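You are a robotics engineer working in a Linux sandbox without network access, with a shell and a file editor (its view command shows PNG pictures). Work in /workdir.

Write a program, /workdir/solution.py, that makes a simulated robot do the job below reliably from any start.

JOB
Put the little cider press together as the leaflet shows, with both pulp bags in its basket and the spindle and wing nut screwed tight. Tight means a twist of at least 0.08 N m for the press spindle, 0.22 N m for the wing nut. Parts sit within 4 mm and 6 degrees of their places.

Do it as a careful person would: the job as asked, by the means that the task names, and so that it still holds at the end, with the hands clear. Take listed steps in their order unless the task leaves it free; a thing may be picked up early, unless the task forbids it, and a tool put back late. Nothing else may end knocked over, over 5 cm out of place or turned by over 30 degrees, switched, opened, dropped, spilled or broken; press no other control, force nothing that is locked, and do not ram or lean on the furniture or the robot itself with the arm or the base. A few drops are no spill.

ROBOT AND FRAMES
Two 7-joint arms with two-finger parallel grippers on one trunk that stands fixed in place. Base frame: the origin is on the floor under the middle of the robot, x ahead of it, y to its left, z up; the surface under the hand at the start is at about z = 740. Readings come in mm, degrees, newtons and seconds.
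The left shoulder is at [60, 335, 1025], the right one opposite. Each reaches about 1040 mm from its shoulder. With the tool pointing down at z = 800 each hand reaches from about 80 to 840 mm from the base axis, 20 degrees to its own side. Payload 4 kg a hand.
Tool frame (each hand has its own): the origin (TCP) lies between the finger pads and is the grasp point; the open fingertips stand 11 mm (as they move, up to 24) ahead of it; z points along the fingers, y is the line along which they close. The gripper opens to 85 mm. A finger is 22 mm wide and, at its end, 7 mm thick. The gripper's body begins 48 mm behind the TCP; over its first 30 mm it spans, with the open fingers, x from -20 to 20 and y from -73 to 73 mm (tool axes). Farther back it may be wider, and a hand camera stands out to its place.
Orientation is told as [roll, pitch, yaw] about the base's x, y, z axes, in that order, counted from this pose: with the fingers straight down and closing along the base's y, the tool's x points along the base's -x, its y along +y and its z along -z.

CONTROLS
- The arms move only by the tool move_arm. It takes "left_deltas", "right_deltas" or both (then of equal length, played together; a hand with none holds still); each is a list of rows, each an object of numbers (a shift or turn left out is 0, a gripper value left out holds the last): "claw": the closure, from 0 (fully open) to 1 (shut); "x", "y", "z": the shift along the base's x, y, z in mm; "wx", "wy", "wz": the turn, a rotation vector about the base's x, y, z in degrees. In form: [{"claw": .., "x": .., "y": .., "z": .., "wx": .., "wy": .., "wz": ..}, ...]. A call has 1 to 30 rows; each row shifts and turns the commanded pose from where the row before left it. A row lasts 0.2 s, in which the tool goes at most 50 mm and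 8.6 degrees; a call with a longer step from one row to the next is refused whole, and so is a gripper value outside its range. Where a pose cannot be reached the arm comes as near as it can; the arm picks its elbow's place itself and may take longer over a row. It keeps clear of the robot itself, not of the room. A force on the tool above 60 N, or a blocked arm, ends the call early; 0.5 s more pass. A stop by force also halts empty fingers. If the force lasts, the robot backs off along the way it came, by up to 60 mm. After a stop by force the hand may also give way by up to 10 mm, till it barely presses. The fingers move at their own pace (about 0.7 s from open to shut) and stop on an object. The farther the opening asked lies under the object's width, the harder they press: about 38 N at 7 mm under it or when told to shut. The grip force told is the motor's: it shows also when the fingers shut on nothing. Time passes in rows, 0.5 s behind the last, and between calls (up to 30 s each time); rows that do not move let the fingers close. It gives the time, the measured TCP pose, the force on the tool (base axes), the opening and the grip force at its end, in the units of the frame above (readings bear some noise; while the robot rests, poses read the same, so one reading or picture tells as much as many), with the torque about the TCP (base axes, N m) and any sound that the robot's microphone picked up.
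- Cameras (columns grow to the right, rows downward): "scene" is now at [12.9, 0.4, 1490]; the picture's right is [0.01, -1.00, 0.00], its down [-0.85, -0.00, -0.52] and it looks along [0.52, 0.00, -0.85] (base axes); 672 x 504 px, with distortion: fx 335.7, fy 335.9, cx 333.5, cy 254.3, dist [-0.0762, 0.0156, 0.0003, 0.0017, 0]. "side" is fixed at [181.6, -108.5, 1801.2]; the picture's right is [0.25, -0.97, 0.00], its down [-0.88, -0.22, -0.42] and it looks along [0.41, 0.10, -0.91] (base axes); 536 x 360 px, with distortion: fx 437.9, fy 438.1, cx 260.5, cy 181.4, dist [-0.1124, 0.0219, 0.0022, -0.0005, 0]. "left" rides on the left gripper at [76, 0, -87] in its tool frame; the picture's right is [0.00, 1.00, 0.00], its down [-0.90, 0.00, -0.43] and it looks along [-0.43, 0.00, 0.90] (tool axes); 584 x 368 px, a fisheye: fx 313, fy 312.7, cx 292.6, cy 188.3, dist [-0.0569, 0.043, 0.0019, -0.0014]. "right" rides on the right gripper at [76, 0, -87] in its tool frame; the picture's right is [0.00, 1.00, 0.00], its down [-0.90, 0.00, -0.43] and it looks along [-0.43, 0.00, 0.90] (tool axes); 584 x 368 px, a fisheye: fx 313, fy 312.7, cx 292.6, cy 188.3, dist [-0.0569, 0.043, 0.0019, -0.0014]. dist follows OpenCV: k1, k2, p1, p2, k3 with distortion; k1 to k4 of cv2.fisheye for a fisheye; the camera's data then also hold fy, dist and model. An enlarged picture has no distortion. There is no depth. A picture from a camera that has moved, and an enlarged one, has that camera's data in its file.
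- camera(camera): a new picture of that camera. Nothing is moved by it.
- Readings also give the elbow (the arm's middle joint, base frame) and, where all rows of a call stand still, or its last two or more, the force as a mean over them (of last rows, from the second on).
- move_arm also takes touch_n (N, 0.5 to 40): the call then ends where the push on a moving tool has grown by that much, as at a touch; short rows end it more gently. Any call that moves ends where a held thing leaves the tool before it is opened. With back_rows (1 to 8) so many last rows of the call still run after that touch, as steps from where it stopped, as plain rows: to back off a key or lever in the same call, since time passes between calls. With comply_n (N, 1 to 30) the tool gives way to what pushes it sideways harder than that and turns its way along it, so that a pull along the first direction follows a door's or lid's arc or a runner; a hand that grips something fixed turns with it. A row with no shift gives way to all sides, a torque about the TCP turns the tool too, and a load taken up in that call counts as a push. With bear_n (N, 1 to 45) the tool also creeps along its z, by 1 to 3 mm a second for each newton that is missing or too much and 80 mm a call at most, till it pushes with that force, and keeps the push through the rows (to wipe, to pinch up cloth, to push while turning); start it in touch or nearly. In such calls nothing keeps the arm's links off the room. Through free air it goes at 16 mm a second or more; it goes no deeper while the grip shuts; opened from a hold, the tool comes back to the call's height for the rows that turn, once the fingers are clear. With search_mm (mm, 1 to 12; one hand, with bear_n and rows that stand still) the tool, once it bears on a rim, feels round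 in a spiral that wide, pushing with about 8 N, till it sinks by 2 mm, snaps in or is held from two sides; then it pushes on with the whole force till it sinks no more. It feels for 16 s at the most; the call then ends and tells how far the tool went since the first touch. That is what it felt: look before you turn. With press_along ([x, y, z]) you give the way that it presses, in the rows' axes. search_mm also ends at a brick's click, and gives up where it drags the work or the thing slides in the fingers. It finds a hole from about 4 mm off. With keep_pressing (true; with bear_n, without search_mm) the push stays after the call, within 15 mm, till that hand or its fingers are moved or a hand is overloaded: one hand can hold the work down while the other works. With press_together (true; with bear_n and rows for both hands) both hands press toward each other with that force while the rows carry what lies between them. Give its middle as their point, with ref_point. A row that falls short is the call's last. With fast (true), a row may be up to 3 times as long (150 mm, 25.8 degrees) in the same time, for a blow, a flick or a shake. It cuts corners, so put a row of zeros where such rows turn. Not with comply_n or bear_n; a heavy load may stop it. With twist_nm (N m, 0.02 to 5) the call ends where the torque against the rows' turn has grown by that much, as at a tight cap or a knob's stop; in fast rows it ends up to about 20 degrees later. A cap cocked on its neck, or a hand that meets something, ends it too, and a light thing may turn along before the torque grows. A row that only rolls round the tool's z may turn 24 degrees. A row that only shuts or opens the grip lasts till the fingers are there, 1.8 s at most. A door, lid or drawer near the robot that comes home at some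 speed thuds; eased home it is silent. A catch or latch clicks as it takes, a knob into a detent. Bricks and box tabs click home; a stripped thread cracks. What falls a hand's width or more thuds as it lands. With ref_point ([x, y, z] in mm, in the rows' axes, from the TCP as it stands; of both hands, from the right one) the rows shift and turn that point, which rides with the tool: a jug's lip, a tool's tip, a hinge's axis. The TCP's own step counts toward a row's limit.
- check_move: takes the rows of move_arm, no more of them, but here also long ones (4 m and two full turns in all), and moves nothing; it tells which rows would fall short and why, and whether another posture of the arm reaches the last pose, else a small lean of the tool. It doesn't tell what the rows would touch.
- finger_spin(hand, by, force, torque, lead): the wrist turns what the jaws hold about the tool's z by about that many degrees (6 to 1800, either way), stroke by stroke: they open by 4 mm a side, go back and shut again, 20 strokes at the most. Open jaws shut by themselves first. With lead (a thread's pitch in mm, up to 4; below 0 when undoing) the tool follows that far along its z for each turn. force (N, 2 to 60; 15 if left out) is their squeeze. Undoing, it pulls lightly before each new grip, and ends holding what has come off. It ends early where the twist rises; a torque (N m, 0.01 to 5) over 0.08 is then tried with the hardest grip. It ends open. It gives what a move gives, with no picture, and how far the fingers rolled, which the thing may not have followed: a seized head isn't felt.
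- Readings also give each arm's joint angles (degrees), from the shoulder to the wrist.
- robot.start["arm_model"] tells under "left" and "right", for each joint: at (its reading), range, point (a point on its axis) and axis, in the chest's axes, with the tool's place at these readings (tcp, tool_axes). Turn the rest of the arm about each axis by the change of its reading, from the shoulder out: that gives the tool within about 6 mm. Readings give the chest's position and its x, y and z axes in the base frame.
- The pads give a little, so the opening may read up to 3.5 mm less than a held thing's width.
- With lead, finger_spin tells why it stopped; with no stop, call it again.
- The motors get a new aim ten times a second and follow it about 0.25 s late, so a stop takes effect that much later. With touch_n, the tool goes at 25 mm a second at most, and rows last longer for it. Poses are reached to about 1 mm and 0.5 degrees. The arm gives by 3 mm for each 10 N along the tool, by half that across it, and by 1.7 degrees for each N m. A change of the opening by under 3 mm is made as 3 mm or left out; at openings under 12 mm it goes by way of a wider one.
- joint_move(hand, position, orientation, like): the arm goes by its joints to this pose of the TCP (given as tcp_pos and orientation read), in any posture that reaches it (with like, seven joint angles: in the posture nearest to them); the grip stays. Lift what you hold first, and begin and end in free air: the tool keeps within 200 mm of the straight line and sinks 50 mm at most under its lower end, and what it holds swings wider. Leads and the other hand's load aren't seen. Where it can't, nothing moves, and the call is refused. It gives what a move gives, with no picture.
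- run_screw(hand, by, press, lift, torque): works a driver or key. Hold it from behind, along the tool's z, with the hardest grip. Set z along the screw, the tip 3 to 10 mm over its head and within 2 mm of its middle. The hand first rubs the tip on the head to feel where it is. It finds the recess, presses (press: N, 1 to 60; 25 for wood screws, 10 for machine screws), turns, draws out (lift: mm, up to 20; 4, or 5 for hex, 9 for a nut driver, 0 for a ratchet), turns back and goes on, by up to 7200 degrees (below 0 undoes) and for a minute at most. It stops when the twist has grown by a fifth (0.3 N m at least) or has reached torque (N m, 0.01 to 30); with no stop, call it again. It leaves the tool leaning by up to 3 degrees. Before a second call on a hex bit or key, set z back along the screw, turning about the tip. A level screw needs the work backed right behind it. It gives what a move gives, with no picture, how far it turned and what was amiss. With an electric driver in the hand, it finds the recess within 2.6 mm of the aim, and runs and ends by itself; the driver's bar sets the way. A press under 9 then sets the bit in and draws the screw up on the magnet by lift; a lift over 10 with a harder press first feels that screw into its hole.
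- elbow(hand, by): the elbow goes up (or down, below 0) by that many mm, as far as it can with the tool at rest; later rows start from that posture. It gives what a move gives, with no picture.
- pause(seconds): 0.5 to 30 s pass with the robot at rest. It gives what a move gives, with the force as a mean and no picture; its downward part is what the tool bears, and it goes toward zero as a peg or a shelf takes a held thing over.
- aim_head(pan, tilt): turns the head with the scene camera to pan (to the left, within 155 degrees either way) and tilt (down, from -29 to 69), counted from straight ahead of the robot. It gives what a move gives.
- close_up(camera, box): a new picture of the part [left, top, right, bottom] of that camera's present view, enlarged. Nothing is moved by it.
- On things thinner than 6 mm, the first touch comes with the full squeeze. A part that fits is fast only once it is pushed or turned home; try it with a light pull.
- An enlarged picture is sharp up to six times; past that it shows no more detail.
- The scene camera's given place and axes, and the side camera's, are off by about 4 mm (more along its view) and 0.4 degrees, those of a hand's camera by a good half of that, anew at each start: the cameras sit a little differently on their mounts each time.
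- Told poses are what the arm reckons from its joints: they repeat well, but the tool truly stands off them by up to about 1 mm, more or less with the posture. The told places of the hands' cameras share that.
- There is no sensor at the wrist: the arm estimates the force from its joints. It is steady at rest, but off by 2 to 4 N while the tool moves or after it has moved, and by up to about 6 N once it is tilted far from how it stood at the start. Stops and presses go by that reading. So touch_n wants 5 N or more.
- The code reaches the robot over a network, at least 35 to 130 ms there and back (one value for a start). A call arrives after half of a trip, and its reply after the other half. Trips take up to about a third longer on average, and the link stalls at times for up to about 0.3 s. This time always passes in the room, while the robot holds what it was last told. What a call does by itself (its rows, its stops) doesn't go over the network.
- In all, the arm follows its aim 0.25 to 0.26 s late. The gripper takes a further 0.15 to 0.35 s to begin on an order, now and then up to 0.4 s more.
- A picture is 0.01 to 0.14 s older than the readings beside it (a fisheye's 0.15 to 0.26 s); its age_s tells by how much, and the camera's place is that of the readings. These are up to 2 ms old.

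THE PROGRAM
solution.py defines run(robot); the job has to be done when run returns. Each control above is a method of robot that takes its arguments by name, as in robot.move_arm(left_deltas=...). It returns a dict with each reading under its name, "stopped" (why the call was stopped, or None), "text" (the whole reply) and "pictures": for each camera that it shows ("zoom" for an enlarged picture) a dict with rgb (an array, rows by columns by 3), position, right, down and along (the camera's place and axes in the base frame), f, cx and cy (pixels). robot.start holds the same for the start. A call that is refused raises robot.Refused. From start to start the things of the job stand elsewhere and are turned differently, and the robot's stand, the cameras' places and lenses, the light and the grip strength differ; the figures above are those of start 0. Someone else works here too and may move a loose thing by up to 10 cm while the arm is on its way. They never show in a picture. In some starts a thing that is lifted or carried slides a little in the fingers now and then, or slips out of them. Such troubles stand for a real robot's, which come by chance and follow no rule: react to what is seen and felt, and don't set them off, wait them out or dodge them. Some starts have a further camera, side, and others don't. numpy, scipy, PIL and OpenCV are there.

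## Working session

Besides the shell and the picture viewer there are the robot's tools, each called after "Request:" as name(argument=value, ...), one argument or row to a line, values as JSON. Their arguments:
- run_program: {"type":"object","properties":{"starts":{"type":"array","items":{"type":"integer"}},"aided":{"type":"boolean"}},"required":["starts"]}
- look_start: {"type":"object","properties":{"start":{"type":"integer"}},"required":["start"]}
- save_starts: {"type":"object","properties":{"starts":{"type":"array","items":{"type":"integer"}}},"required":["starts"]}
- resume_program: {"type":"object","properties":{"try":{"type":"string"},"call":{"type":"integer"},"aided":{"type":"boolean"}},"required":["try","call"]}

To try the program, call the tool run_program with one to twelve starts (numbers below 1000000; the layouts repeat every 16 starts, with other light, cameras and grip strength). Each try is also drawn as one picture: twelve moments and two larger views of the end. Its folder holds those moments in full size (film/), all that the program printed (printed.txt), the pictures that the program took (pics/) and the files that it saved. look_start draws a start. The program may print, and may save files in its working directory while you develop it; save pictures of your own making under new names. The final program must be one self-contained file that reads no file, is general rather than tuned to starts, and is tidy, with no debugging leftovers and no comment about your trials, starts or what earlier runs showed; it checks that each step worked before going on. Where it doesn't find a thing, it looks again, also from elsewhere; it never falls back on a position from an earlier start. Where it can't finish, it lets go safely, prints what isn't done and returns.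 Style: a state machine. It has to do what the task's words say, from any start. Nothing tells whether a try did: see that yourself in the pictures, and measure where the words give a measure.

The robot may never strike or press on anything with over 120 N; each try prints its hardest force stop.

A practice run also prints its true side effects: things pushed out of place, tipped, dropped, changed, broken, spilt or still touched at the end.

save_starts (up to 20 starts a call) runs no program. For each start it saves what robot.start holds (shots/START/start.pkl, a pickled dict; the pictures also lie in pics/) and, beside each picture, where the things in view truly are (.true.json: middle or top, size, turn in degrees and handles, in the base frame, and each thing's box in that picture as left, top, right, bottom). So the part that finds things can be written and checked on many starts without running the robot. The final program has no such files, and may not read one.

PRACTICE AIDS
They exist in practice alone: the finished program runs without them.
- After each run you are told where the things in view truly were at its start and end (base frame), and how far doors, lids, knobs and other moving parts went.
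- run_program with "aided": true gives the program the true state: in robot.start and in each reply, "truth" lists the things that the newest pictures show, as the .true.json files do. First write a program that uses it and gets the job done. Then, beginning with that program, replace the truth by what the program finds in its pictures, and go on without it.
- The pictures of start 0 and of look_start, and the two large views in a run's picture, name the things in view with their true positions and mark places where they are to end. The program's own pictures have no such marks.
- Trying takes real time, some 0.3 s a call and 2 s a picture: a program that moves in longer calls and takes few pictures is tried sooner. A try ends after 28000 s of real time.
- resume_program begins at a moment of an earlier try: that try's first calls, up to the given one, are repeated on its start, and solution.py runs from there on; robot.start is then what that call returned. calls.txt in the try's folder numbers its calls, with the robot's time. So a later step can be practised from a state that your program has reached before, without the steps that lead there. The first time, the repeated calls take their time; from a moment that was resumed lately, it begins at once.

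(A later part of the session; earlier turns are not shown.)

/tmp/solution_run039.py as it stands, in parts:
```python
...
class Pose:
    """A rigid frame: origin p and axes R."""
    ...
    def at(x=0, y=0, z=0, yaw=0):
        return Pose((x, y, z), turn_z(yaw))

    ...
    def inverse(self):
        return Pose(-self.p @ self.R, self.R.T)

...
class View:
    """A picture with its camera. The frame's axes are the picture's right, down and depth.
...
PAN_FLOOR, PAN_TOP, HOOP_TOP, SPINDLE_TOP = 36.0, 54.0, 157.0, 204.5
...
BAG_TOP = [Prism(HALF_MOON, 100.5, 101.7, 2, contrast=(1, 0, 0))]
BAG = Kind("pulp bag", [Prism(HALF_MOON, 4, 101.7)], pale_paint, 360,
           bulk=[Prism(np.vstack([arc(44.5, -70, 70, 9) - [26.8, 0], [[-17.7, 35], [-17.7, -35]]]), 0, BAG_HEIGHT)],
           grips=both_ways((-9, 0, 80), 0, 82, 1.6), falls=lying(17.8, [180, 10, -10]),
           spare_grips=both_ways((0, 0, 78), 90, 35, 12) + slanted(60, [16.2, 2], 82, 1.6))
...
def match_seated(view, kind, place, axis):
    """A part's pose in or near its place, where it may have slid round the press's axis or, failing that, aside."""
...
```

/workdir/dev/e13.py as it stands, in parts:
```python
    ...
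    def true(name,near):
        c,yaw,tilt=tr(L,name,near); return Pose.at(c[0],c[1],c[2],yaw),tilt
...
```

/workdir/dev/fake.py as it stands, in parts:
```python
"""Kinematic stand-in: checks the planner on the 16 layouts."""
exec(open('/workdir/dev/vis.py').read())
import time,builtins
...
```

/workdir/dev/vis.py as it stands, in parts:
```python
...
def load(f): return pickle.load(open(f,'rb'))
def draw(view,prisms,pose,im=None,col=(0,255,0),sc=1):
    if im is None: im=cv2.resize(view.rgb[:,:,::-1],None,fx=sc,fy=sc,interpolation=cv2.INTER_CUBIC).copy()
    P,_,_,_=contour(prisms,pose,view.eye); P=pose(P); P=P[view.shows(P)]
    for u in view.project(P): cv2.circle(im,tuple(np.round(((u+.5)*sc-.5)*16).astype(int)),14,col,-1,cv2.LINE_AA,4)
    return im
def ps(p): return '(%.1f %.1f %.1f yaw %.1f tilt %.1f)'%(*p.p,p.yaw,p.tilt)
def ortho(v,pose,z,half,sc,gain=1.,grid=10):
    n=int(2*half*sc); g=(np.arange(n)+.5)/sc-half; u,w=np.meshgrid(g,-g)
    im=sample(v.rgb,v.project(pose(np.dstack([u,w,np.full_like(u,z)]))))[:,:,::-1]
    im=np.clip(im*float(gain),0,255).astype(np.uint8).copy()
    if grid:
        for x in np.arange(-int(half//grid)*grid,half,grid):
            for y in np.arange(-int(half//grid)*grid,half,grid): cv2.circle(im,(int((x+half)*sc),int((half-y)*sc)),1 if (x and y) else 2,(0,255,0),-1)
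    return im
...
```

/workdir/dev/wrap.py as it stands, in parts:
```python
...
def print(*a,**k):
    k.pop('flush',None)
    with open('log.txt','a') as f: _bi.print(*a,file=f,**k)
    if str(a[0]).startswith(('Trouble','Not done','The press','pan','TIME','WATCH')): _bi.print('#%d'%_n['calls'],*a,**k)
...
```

```bash
cd /workdir && cat > /tmp/b107.py <<'EOF'
exec(open('/workdir/dev/vis.py').read())
from PIL import Image
def pic(run,n):
    d=json.load(open(f'/workdir/runs/{run}/pics/{n:03d}_zoom.json')); d['rgb']=np.array(Image.open(f'/workdir/runs/{run}/pics/{n:03d}_zoom.png').convert('RGB')); return d
run='039_start107'
pan=Pose.at(599.1,193.75,740,114.4)
ims=[]
for n in (425,427,485,487,498,501):
    v=View(pic(run,n))
    im=cv2.resize(v.rgb[:,:,::-1],None,fx=1,fy=1).copy()
    txt=f'{n}'
    for s in (1,-1):
        place=pan*Pose.at(27*s,0,PAN_FLOOR,90-90*s)
        pose,share=match_seated(v,BAG,place,pan.p)
        e=place.inverse()*pose
        print(n,s,ps(e),round(share,2))
        if share>0.5: im=draw(v,BAG_TOP,pose,im)
    im=cv2.resize(im,(500,int(500*im.shape[0]/im.shape[1])))[:500]
    c=np.zeros((500,500,3),np.uint8); c[:im.shape[0]]=im; cv2.putText(c,txt,(5,25),0,0.8,(0,255,255),2); ims.append(c)
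cv2.imwrite('/tmp/o.png',np.vstack([np.hstack(ims[:3]),np.hstack(ims[3:])]))
EOF
timeout 120 python3 /tmp/b107.py; sed -n 470,504p runs/039_start107/calls.txt | tr '\n' ';'
```

```text
425 1 (-2.1 -5.4 -0.4 yaw -20.1 tilt 0.1) 0.41
425 -1 (-0.4 2.2 -0.4 yaw 2.9 tilt 0.0) 0.76
427 1 (1.0 -10.4 0.1 yaw -26.1 tilt 0.3) 0.32
427 -1 (-3.4 3.2 -0.3 yaw 2.6 tilt 0.1) 0.82
485 1 (-2.8 0.4 -0.9 yaw -0.4 tilt 0.3) 0.65
485 -1 (-0.3 2.6 0.1 yaw 2.8 tilt 0.2) 0.84
487 1 (1.0 2.1 -1.0 yaw 5.0 tilt 0.8) 0.67
487 -1 (-3.9 7.4 0.1 yaw 9.7 tilt 0.4) 0.55
498 1 (0.3 0.8 -0.1 yaw 2.0 tilt 0.1) 0.83
498 -1 (-2.9 -1.2 0.1 yaw 3.3 tilt 0.2) 0.6
501 1 (0.7 1.4 -0.2 yaw 2.7 tilt 0.2) 0.68
501 -1 (-3.0 5.2 -0.6 yaw 6.9 tilt 0.3) 0.59
470 880.5 s move_arm;471 883.1 s move_arm;472 887.9 s move_arm;473 890.8 s move_arm;474 890.9 s close_up;475 891.8 s move_arm;476 891.9 s close_up;477 892.1 s close_up;478 894.8 s move_arm;479 895.8 s move_arm;480 896.7 s move_arm;481 897.7 s move_arm;482 898.6 s move_arm;483 900.4 s move_arm;484 902.2 s move_arm;485 903.3 s move_arm;486 905.1 s move_arm;487 906.1 s move_arm;488 906.1 s close_up;489 907.9 s move_arm;490 914.4 s move_arm;491 915.6 s move_arm;492 917.2 s move_arm;493 922.8 s move_arm;494 924.1 s move_arm;495 924.2 s close_up;496 925.5 s move_arm;497 928.0 s move_arm;498 929.2 s move_arm;499 930.5 s move_arm;500 931.8 s move_arm;501 934.9 s move_arm;502 936.1 s move_arm;503 936.1 s close_up;504 937.1 s move_arm;
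```

View /tmp/o.png

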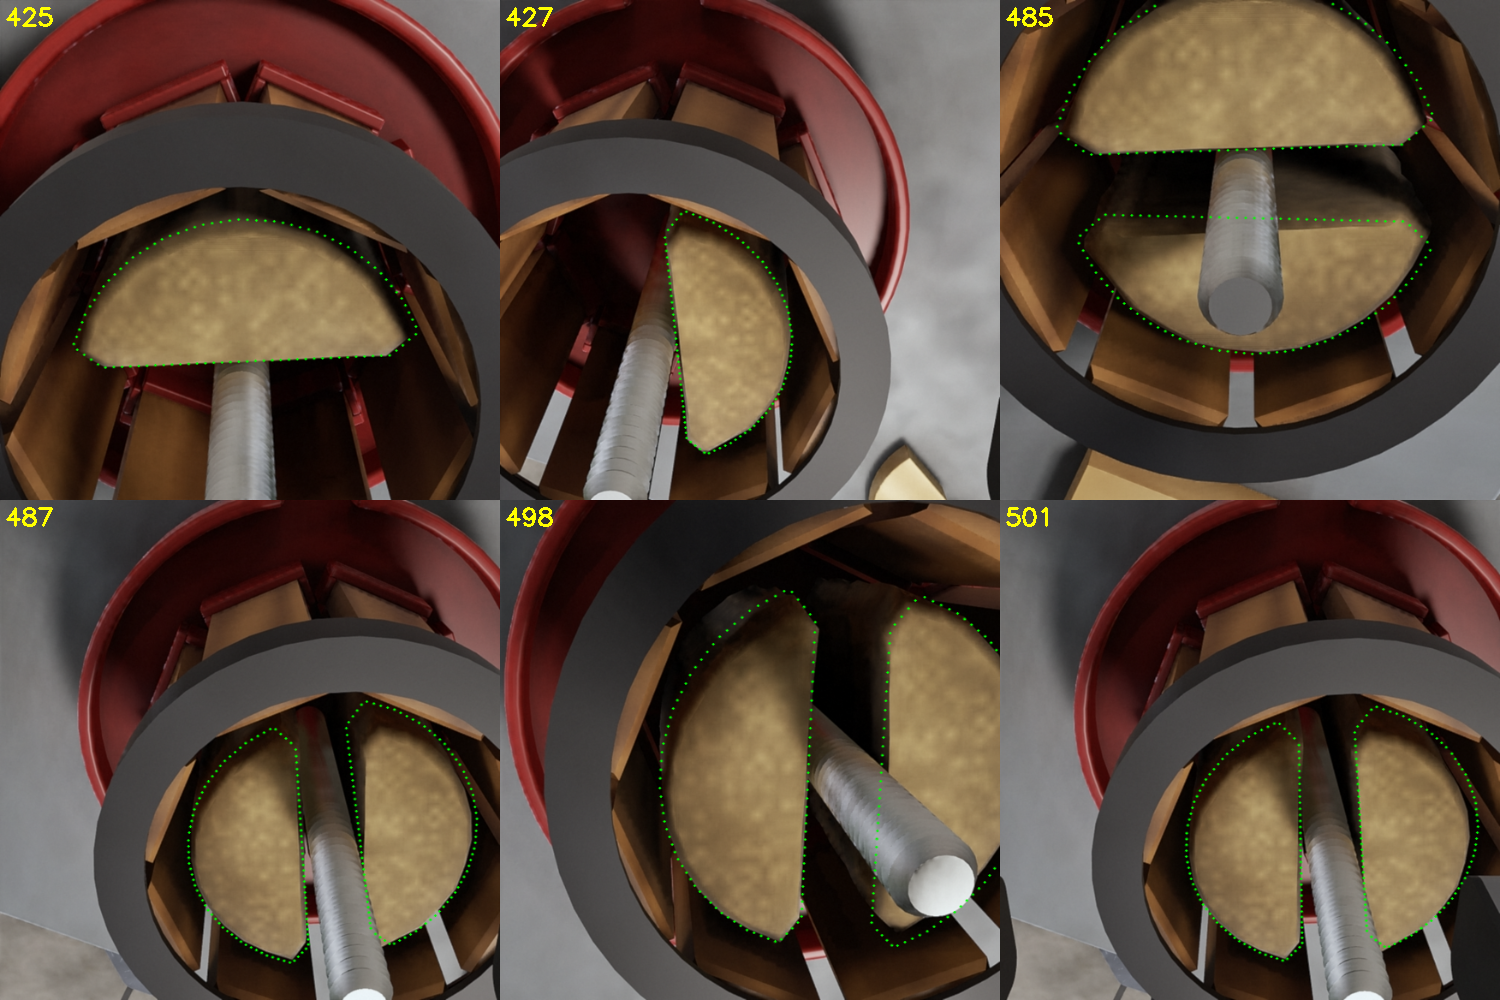

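```bash
cd /workdir && cat > /tmp/b107b.py <<'EOF'
exec(open('/tmp/b107.py').read().split('ims=[]')[0])
ims=[]
for n in (427,485,487,498,501,525):
    v=View(pic(run,n))
    im=ortho(v,pan,PAN_FLOOR+101.5,60,4.1,1.3)[:490,:490].copy()
    cv2.putText(im,str(n),(5,25),0,0.8,(0,255,255),2); ims.append(im)
cv2.imwrite('/tmp/o.png',np.vstack([np.hstack(ims[:3]),np.hstack(ims[3:])]))
EOF
timeout 120 python3 /tmp/b107b.py; python3 - <<'EOF'
import json
d=json.load(open('/workdir/shots/0/pics/000_scene.true.json'))
print(d.keys()); print(d['things'][0]); print([t for t in d['things'] if 'bag' in t['name']][0])
EOF
```

```text
dict_keys(['time_s', 'things'])
{'name': 'cider press pan', 'centre': [533.0, -9.0, 767.0], 'size': [188.0, 212.0, 54.0], 'yaw': -172.0, 'tilt': 0, 'foot_top_z': [740.0, 794.0], 'box': [295, 193, 377, 257]}
{'name': 'pulp bag', 'centre': [735.0, -206.0, 792.0], 'size': [36.0, 84.0, 104.0], 'yaw': -134.0, 'tilt': 0, 'foot_top_z': [740.0, 844.0], 'box': [389, 144, 415, 183]}
```

View /tmp/o.png

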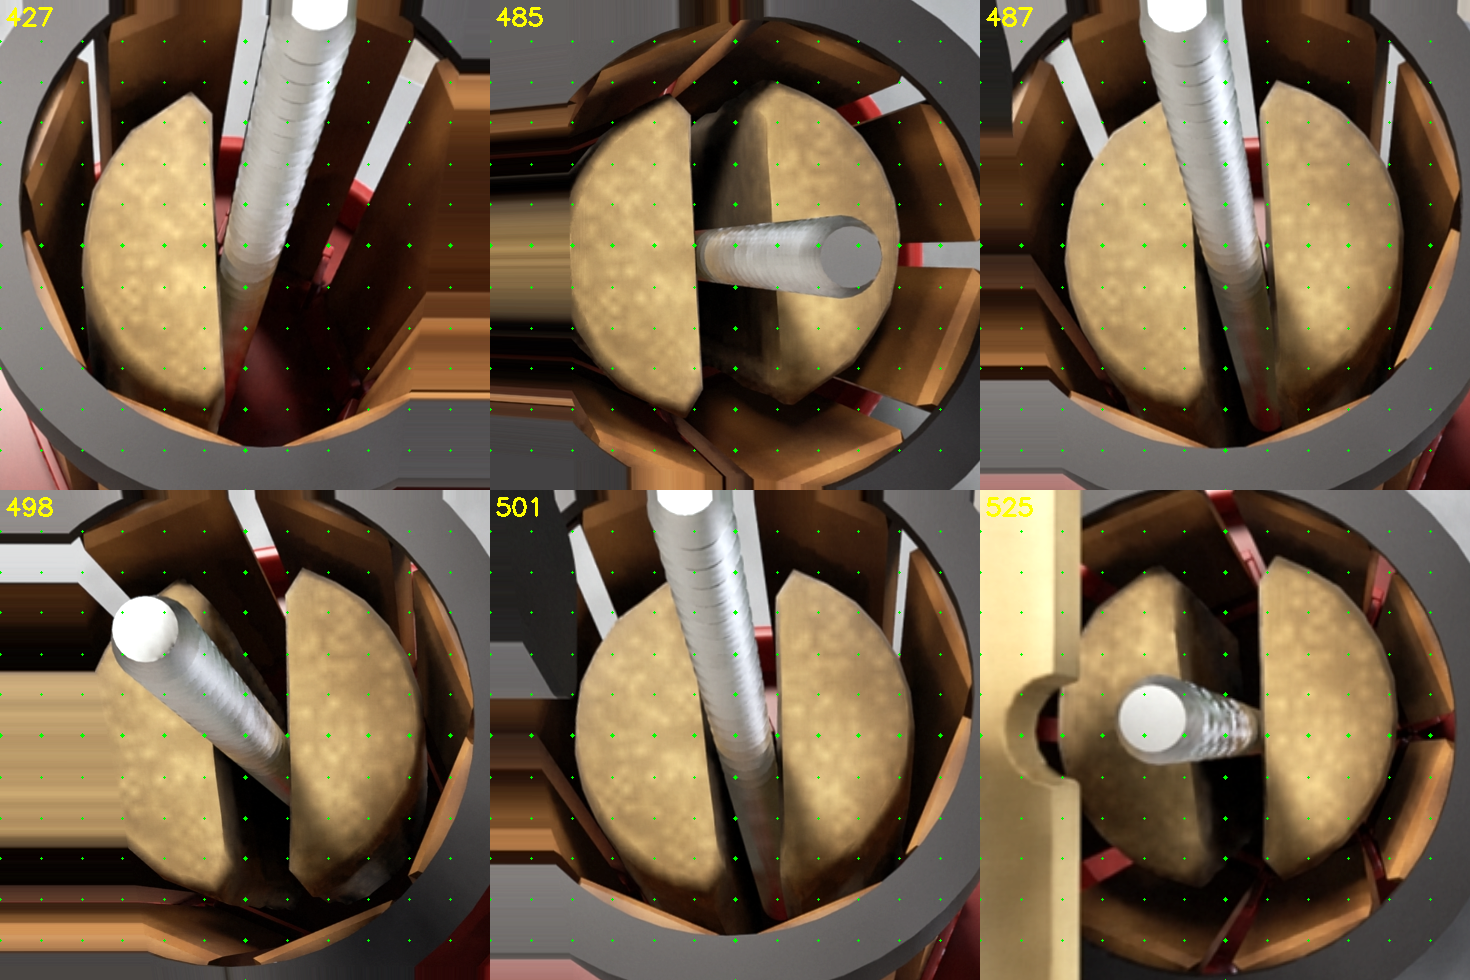

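```bash
cd /workdir && ls dev && cat dev/mk.sh && cat dev/$(ls dev | grep -i "wrap\|tail\|log" | head -1) | head -190; ls runs/037_start89 | head -20; ls runs/037_start89 | wc -l
```

```text
base.py
dbg.py
e1.py
e10.py
e11.py
e12.py
e13.py
e14.py
e15.py
e2.py
e3.py
e4.py
e5.py
e6.py
e7.py
e8.py
e9.py
fake.py
gen.py
judge.py
m.py
mk.sh
rect.py
res.py
t1.py
t2.py
t3.py
t4.py
t5.py
t6.py
t7.py
t8.py
t9.py
vis.py
wrap.py
#!/bin/bash
# usage: mk.sh [statefile] [extra python line]
cd /workdir; cat src/[a-z]_*.py dev/dbg.py dev/wrap.py > solution.py
if [ -n "$1" ]; then n=$(basename $1 | cut -c3-6 | sed 's/^0*//'); echo "RESUME=($n,'$(base64 -w0 $1)')" >> solution.py; echo "resume at call $n"; fi
[ -n "$2" ] && echo "$2" >> solution.py
python3 -m pyflakes solution.py 2>/dev/null | head; python3 -c "import solution"

# ======== dev wrapper
import time as _time, io as _io, base64 as _b64, sys as _sys
KINDS={k.name:k for k in (PAN,LEAFLET,RACK,HOLDER,STAVE,HOOP,SPINDLE,BAG,BOARD,BLOCK,WASHER,NUT)}
_n={'calls':0,'pic':0,'t0':_time.time()}
import builtins as _bi
def print(*a,**k):
    k.pop('flush',None)
    with open('log.txt','a') as f: _bi.print(*a,file=f,**k)
    if str(a[0]).startswith(('Trouble','Not done','The press','pan','TIME','WATCH')): _bi.print('#%d'%_n['calls'],*a,**k)
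def _dump(job,state):
    class P(_pk.Pickler):
        def persistent_id(s,o):
            if isinstance(o,Kind): return ('K',o.name)
            if isinstance(o,Link): return ('L',)
            if isinstance(o,View): return ('V',)
            if isinstance(o,type) and o.__name__ in globals() and o.__module__==Pose.__module__: return ('C',o.__name__)
    def enc(o,memo):
        if id(o) in memo: return ('ref',memo[id(o)])
        if isinstance(o,Kind): return ('K',o.name)
        if isinstance(o,Link): return ('L',)
        if isinstance(o,(View,Exception)): return None
        if isinstance(o,set): return ('set',[enc(x,memo) for x in o])
        if isinstance(o,list): return ('list',[enc(x,memo) for x in o])
        if isinstance(o,tuple): return ('tuple',[enc(x,memo) for x in o])
        if isinstance(o,(Job,Bench,Arm,Thing,Pose,Stance,Plan,Seat,Grip)):
            memo[id(o)]=n=len(memo); return ('obj',n,type(o).__name__,{k:enc(v,memo) for k,v in o.__dict__.items() if k!='lens'})
        return ('raw',o)
    _pk.dump((state.name,enc(job,{})),open('st%04d_%s.pk'%(_n['calls'],state.name),'wb'))
def _load(data,link):
    name,tree=_pk.loads(data); memo={}
    def dec(t):
        if t is None: return None
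        k=t[0]
        if k=='ref': return memo[t[1]]
        if k=='K': return KINDS[t[1]]
        if k=='L': return link
        if k=='set': return {dec(x) for x in t[1]}
        if k=='list': return [dec(x) for x in t[1]]
        if k=='tuple': return tuple(dec(x) for x in t[1])
        if k=='raw': return t[1]
        c=globals()[t[2]]; o=memo[t[1]]=c.__new__(c)
        for a,v in t[3].items(): o.__dict__[a]=dec(v)
        return o
    return State[name],dec(tree)
def _rel(a,b):
    e=a.inverse()*b; return '%s %s'%(rnd(e.p),rnd(turn_vector(e.R)))
def cmp(link,th,own=False):
    t=tr(link,th.kind.name.split()[-1],th.middle) if th.kind in (STAVE,HOOP,BAG,BOARD,BLOCK) else None
    if not t: return ''
    return 'TRUE-est %s yaw %.0f tilt %.0f/%.1f'%(rnd((th.pose.R.T if own else np.eye(3))@(np.array(t[0])-th.middle),1 if own else 0),wrap(t[1]+90*(th.kind is STAVE)-th.pose.yaw,th.kind.period or 1),t[2],th.pose.tilt)
_seen={}
def _new(e):
    import re; k=re.sub(r'[-\d.]+','',e); _seen[k]=_seen.get(k,0)+1
    return _seen[k]<2 or any(w in e.lower() for w in ('sound','thud','crack','heard','click','rolled','since'))
def instrument():
    watchdog(90); last={}
    inner=Link.call
    def call(self,name,**a):
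        if _time.time()-_n['t0']>LIMIT_S: print('TIME LIMIT'); raise SystemExit
        _n['calls']+=1; r=inner(self,name,**a); last['link']=self
        if a.get('twist_nm'): h='left' if 'left_deltas' in a else 'right'; print('      #%d twist T%s z%.1f'%(_n['calls'],r[h+'_wrist_torque'],r[h+'_tcp_pos'][2]))
        ex=[e for e in extra(self) if e and not e.startswith(('stopped in row','ran ')) and 'of its own' not in e and _new(e)]
        if r.get('stopped') or ex:
            h='left' if 'left_deltas' in a or a.get('hand')=='left' else 'right'
            print('      #%d stop[%s] %s F%s T%s z%.1f %s'%(_n['calls'],h[0],str(r.get('stopped'))[:50],r.get(h+'_wrist_force'),r.get(h+'_wrist_torque'),self.readings[h+'_tcp_pos'][2],str(ex)[:200] if ex else ''))
        return r
    Link.call=call
    g=globals(); fit0=fit
    def fit_(view,prisms,pose,*a,**k):
        r=fit0(view,prisms,pose,*a,**k); fn=_sys._getframe(1).f_code.co_name
        if fn in('sight','look_at_pan'):
            print('      #%d %s %s q%.2f'%(_n['calls'],fn,_rel(pose,r[0]),r[1])); keep('v%04d_%s'%(_n['calls'],fn),view,(prisms,r[0]))
        if fn=='attempt': last['v']=view; last.setdefault('q',[]).append(round(r[1],2))
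        return r
    g['fit']=fit_
    lal=Job.look_at_load
    def look_at_load(self,arm,*a,**k):
        b=arm.hold; last.pop('q',None); lal(self,arm,*a,**k); v=last['v']; L=arm.load; piv=Pose.at(z=10)
        e=piv.inverse()*L.local*b.inverse()*piv
        print('      #%d load %s %s q%s %s'%(_n['calls'],rnd(e.p),rnd(turn_vector(e.R)),(last['q'][0],max(last['q']),len(last['q'])),cmp(self.link,L))); keep('v%04d_load'%_n['calls'],v,(L.kind.shape,v.tool*L.local),(L.kind.shape,v.tool*b))
    Job.look_at_load=look_at_load
    ms=match_seated
    def ms_(view,kind,place,axis):
        p,q=ms(view,kind,place,axis); L=last['link']
        print('      #%d seated %s %s q%.2f %s'%(_n['calls'],kind.name,_rel(place,p),q,cmp(L,Thing(kind,place),True))); keep('v%04d_check'%_n['calls'],view,(kind.shape,p),(kind.shape,place)); return p,q
    g['match_seated']=ms_
    find0=Search.find
    def find(self,kind,*a,**k):
        t,s=find0(self,kind,*a,**k)
        if hasattr(self.view,'tool'):
            print('      #%d find %s %.2f %s %s'%(_n['calls'],kind.name,s,t and ps(t.pose),'up%+.0f %s'%(t.pose.R[2,0],cmp(last['link'],t)) if t and t.toppled else '')); keep('v%04d_find'%_n['calls'],self.view,*([(kind.shape,t.pose)] if t else []))
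        else: last.setdefault('sv',[]).append('%s%s %.2f'%(kind.name[-6:],'(lying)'*bool(k.get('rests')),s))
        return t,s
    Search.find=find
    sv=Bench.survey
    def survey(self,view):
        last['sv']=[]; sv(self,view); print('      survey',', '.join(last['sv'])); keep('v%04d_survey'%_n['calls'],view,*[(t.kind.shape,t.pose) for t in self.things])
    Bench.survey=survey
    mp=match_pan
    def match_pan_(view,shape,pose,*a):
        p,q=mp(view,shape,pose,*a); print('      #%d pan %s q%.2f'%(_n['calls'],ps(p),q)); keep('v%04d_pan'%_n['calls'],view,(shape,p)); return p,q
    g['match_pan']=match_pan_
    for st in State:
        if st is State.END: continue
        def make(st,f):
            def w(self):
                _dump(self,st); P=self.plan
                if st is not State.CHOOSE: print('#%d t%.0f r%.0f %s %s'%(_n['calls'],self.link.readings['t'],_time.time()-_n['t0'],st.name,'%s %s %s'%(P.part.kind.name,P.arm.name,ps(P.part.pose)) if P and st is State.PICK else ''),flush=True)
                _n['tr']=_n.get('tr',0)+(st is State.RECOVER)
                if _n['tr']>MAXTR: return State.END
                if st.name==STOP_AT[0] and STOP_AT[1](self): return State.END
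                r=f(self)
                if st is State.CALIBRATE: print('      level %.1f pan %s shift %s mounts %s'%(self.bench.level,ps(self.bench.pan.pose),rnd(self.scene_shift),[rnd(a.mount,2) for a in self.arms]))
                return r
            return w
        setattr(Job,st.name.lower(),make(st,getattr(Job,st.name.lower())))
    lo=Job.lower
    def lower(self,force):
        r=lo(self,force); print('      lower',r,rnd(self.offset())); return r
    Job.lower=lower
MAXTR=99; LIMIT_S=5400; STOP_AT=(None,None); RESUME=None
def run(robot):
    instrument()
    if RESUME:
        st=dict(robot.start); st.update(robot.pause(seconds=0.5)); pics={}
        for c in ('left','right'): pics.update(robot.camera(camera=c)['pictures'])
        st['pictures']=pics; _n['calls']=RESUME[0]+3
        class RB:
            start=st; Refused=robot.Refused
            def __getattr__(s,n): return getattr(robot,n)
        fresh=Job(RB()); state,job=_load(_b64.b64decode(RESUME[1]),fresh.link)
        for o,f in [(job,fresh),(job.bench,fresh.bench)]+list(zip(job.arms,fresh.arms)):
            for k,v in f.__dict__.items(): o.__dict__.setdefault(k,v)
        if state is not State.SURVEY: job.bench.overview=job.overview()
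        job.run(state)
    else: job=Job(robot); job.run()
    print('pan',job.bench.pan and ps(job.bench.pan.pose),'calls',_n['calls'],'t',job.link.readings['t'],'real %.0f'%(_time.time()-_n['t0']))
calls.txt
film
film.png
log.txt
pics
printed.txt
solution.py
st0000_SURVEY.pk
st0010_CALIBRATE.pk
st0039_CHOOSE.pk
st0039_PICK.pk
st0039_PULL_PAN.pk
st0050_SEAT.pk
st0064_CHECK.pk
st0066_CHOOSE.pk
st0066_PICK.pk
st0072_SEAT.pk
st0090_CHECK.pk
st0092_CHOOSE.pk
st0092_PICK.pk
502
```

```bash
cd /workdir && grep -l "SQUARE_BAG" runs/03*_start*/log.txt; grep -h -B3 -A6 "SQUARE_BAG" runs/037_start*/log.txt | cut -c1-200 | head -70; tail -40 runs/037_start89/log.txt | cut -c1-200
```

```text
runs/033_start23/log.txt
runs/034_start73/log.txt
runs/037_start87/log.txt
#456 t930 r1782 CHECK 
      #458 seated pulp bag [-2.9, 7.1, -1.2] [0.5, -0.5, 15.3] q0.74 
      #460 seated pulp bag [-2.2, 2.7, -0.8] [0.5, 0.0, 6.9] q0.72 
#460 t935 r1791 SQUARE_BAG 
      #468 stop[l] stopped in row 9 (left hand): the force on the too F[-0.4, -1.3, 1.5] T[0.31, -0.05, 0.03] z887.9 
#471 t954 r1829 CHECK 
      #473 seated pulp bag [-1.7, 4.1, 0.2] [-0.2, 0.0, 2.8] q0.75 
      #475 seated pulp bag [-2.2, 8.3, -1.0] [0.5, -0.6, 12.3] q0.58 
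#475 t959 r1838 SQUARE_BAG 
      #482 stop[l] stopped in row 9 (left hand): the force on the too F[-0.6, -1.7, 2.6] T[0.31, -0.03, 0.11] z888.0 
#485 t979 r1880 CHECK 
      #487 seated pulp bag [-1.5, 4.9, 0.0] [0.1, -0.1, 2.5] q0.74 
      #489 seated pulp bag [-3.2, 6.7, -0.7] [0.3, -0.4, 13.2] q0.50 
#489 t984 r1887 SURVEY 
      survey pan 1.51, board 1.90, board 1.83, block 1.85, block 1.76, ng nut 1.57, washer 1.26
      #877 find wing nut 0.00 None 
      #880 find wing nut 0.00 None 
      #882 find wing nut 0.00 None 
      #884 find wing nut 0.00 None 
      #886 find wing nut 0.00 None 
Trouble while the robot looks for a missing thing with the hands' cameras: no wing nut is to be seen.
#886 t1594 r2859 RECOVER 
#887 t1596 r2862 SURVEY 
      survey pan 1.65, ng nut 0.99
#896 t1598 r2874 FIND_PAN 
      #898 pan (624.1 75.9 739.8 yaw -12.1 tilt 0.0) q0.78
#898 t1605 r2882 SEEK 
      #901 find wing nut 0.83 (546.5 -66.5 739.8 yaw 4.7 tilt 0.0) 
      #903 find wing nut 0.90 (587.4 -69.4 739.8 yaw 12.1 tilt 0.0) 
      #905 find wing nut 0.00 None 
      #907 find wing nut 0.00 None 
      #910 find wing nut 0.00 None 
      #912 find wing nut 0.00 None 
      #914 find wing nut 0.00 None 
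      #916 find wing nut 0.00 None 
Trouble while the robot looks for a missing thing with the hands' cameras: no wing nut is to be seen.
#916 t1642 r2932 RECOVER 
#917 t1644 r2934 SURVEY 
      survey pan 1.65, ng nut 0.99
#926 t1646 r2943 FIND_PAN 
      #928 pan (624.0 76.4 739.8 yaw -12.3 tilt 0.0) q0.78
#928 t1653 r2950 SEEK 
      #931 find wing nut 0.83 (546.5 -66.1 739.8 yaw 4.9 tilt 0.0) 
      #933 find wing nut 0.86 (578.6 -68.9 739.8 yaw 168.4 tilt 0.0) 
      #935 find wing nut 0.00 None 
      #937 find wing nut 0.00 None 
      #940 find wing nut 0.00 None 
      #942 find wing nut 0.00 None 
      #944 find wing nut 0.00 None 
      #946 find wing nut 0.00 None 
Trouble while the robot looks for a missing thing with the hands' cameras: no wing nut is to be seen.
#946 t1690 r2993 GIVE_UP 
#946 t1690 r2993 FINISH 
Not done: wing nut.
pan (623.7 76.2 739.8 yaw -12.4 tilt 0.0) calls 947 t 1691.9 real 2995
```

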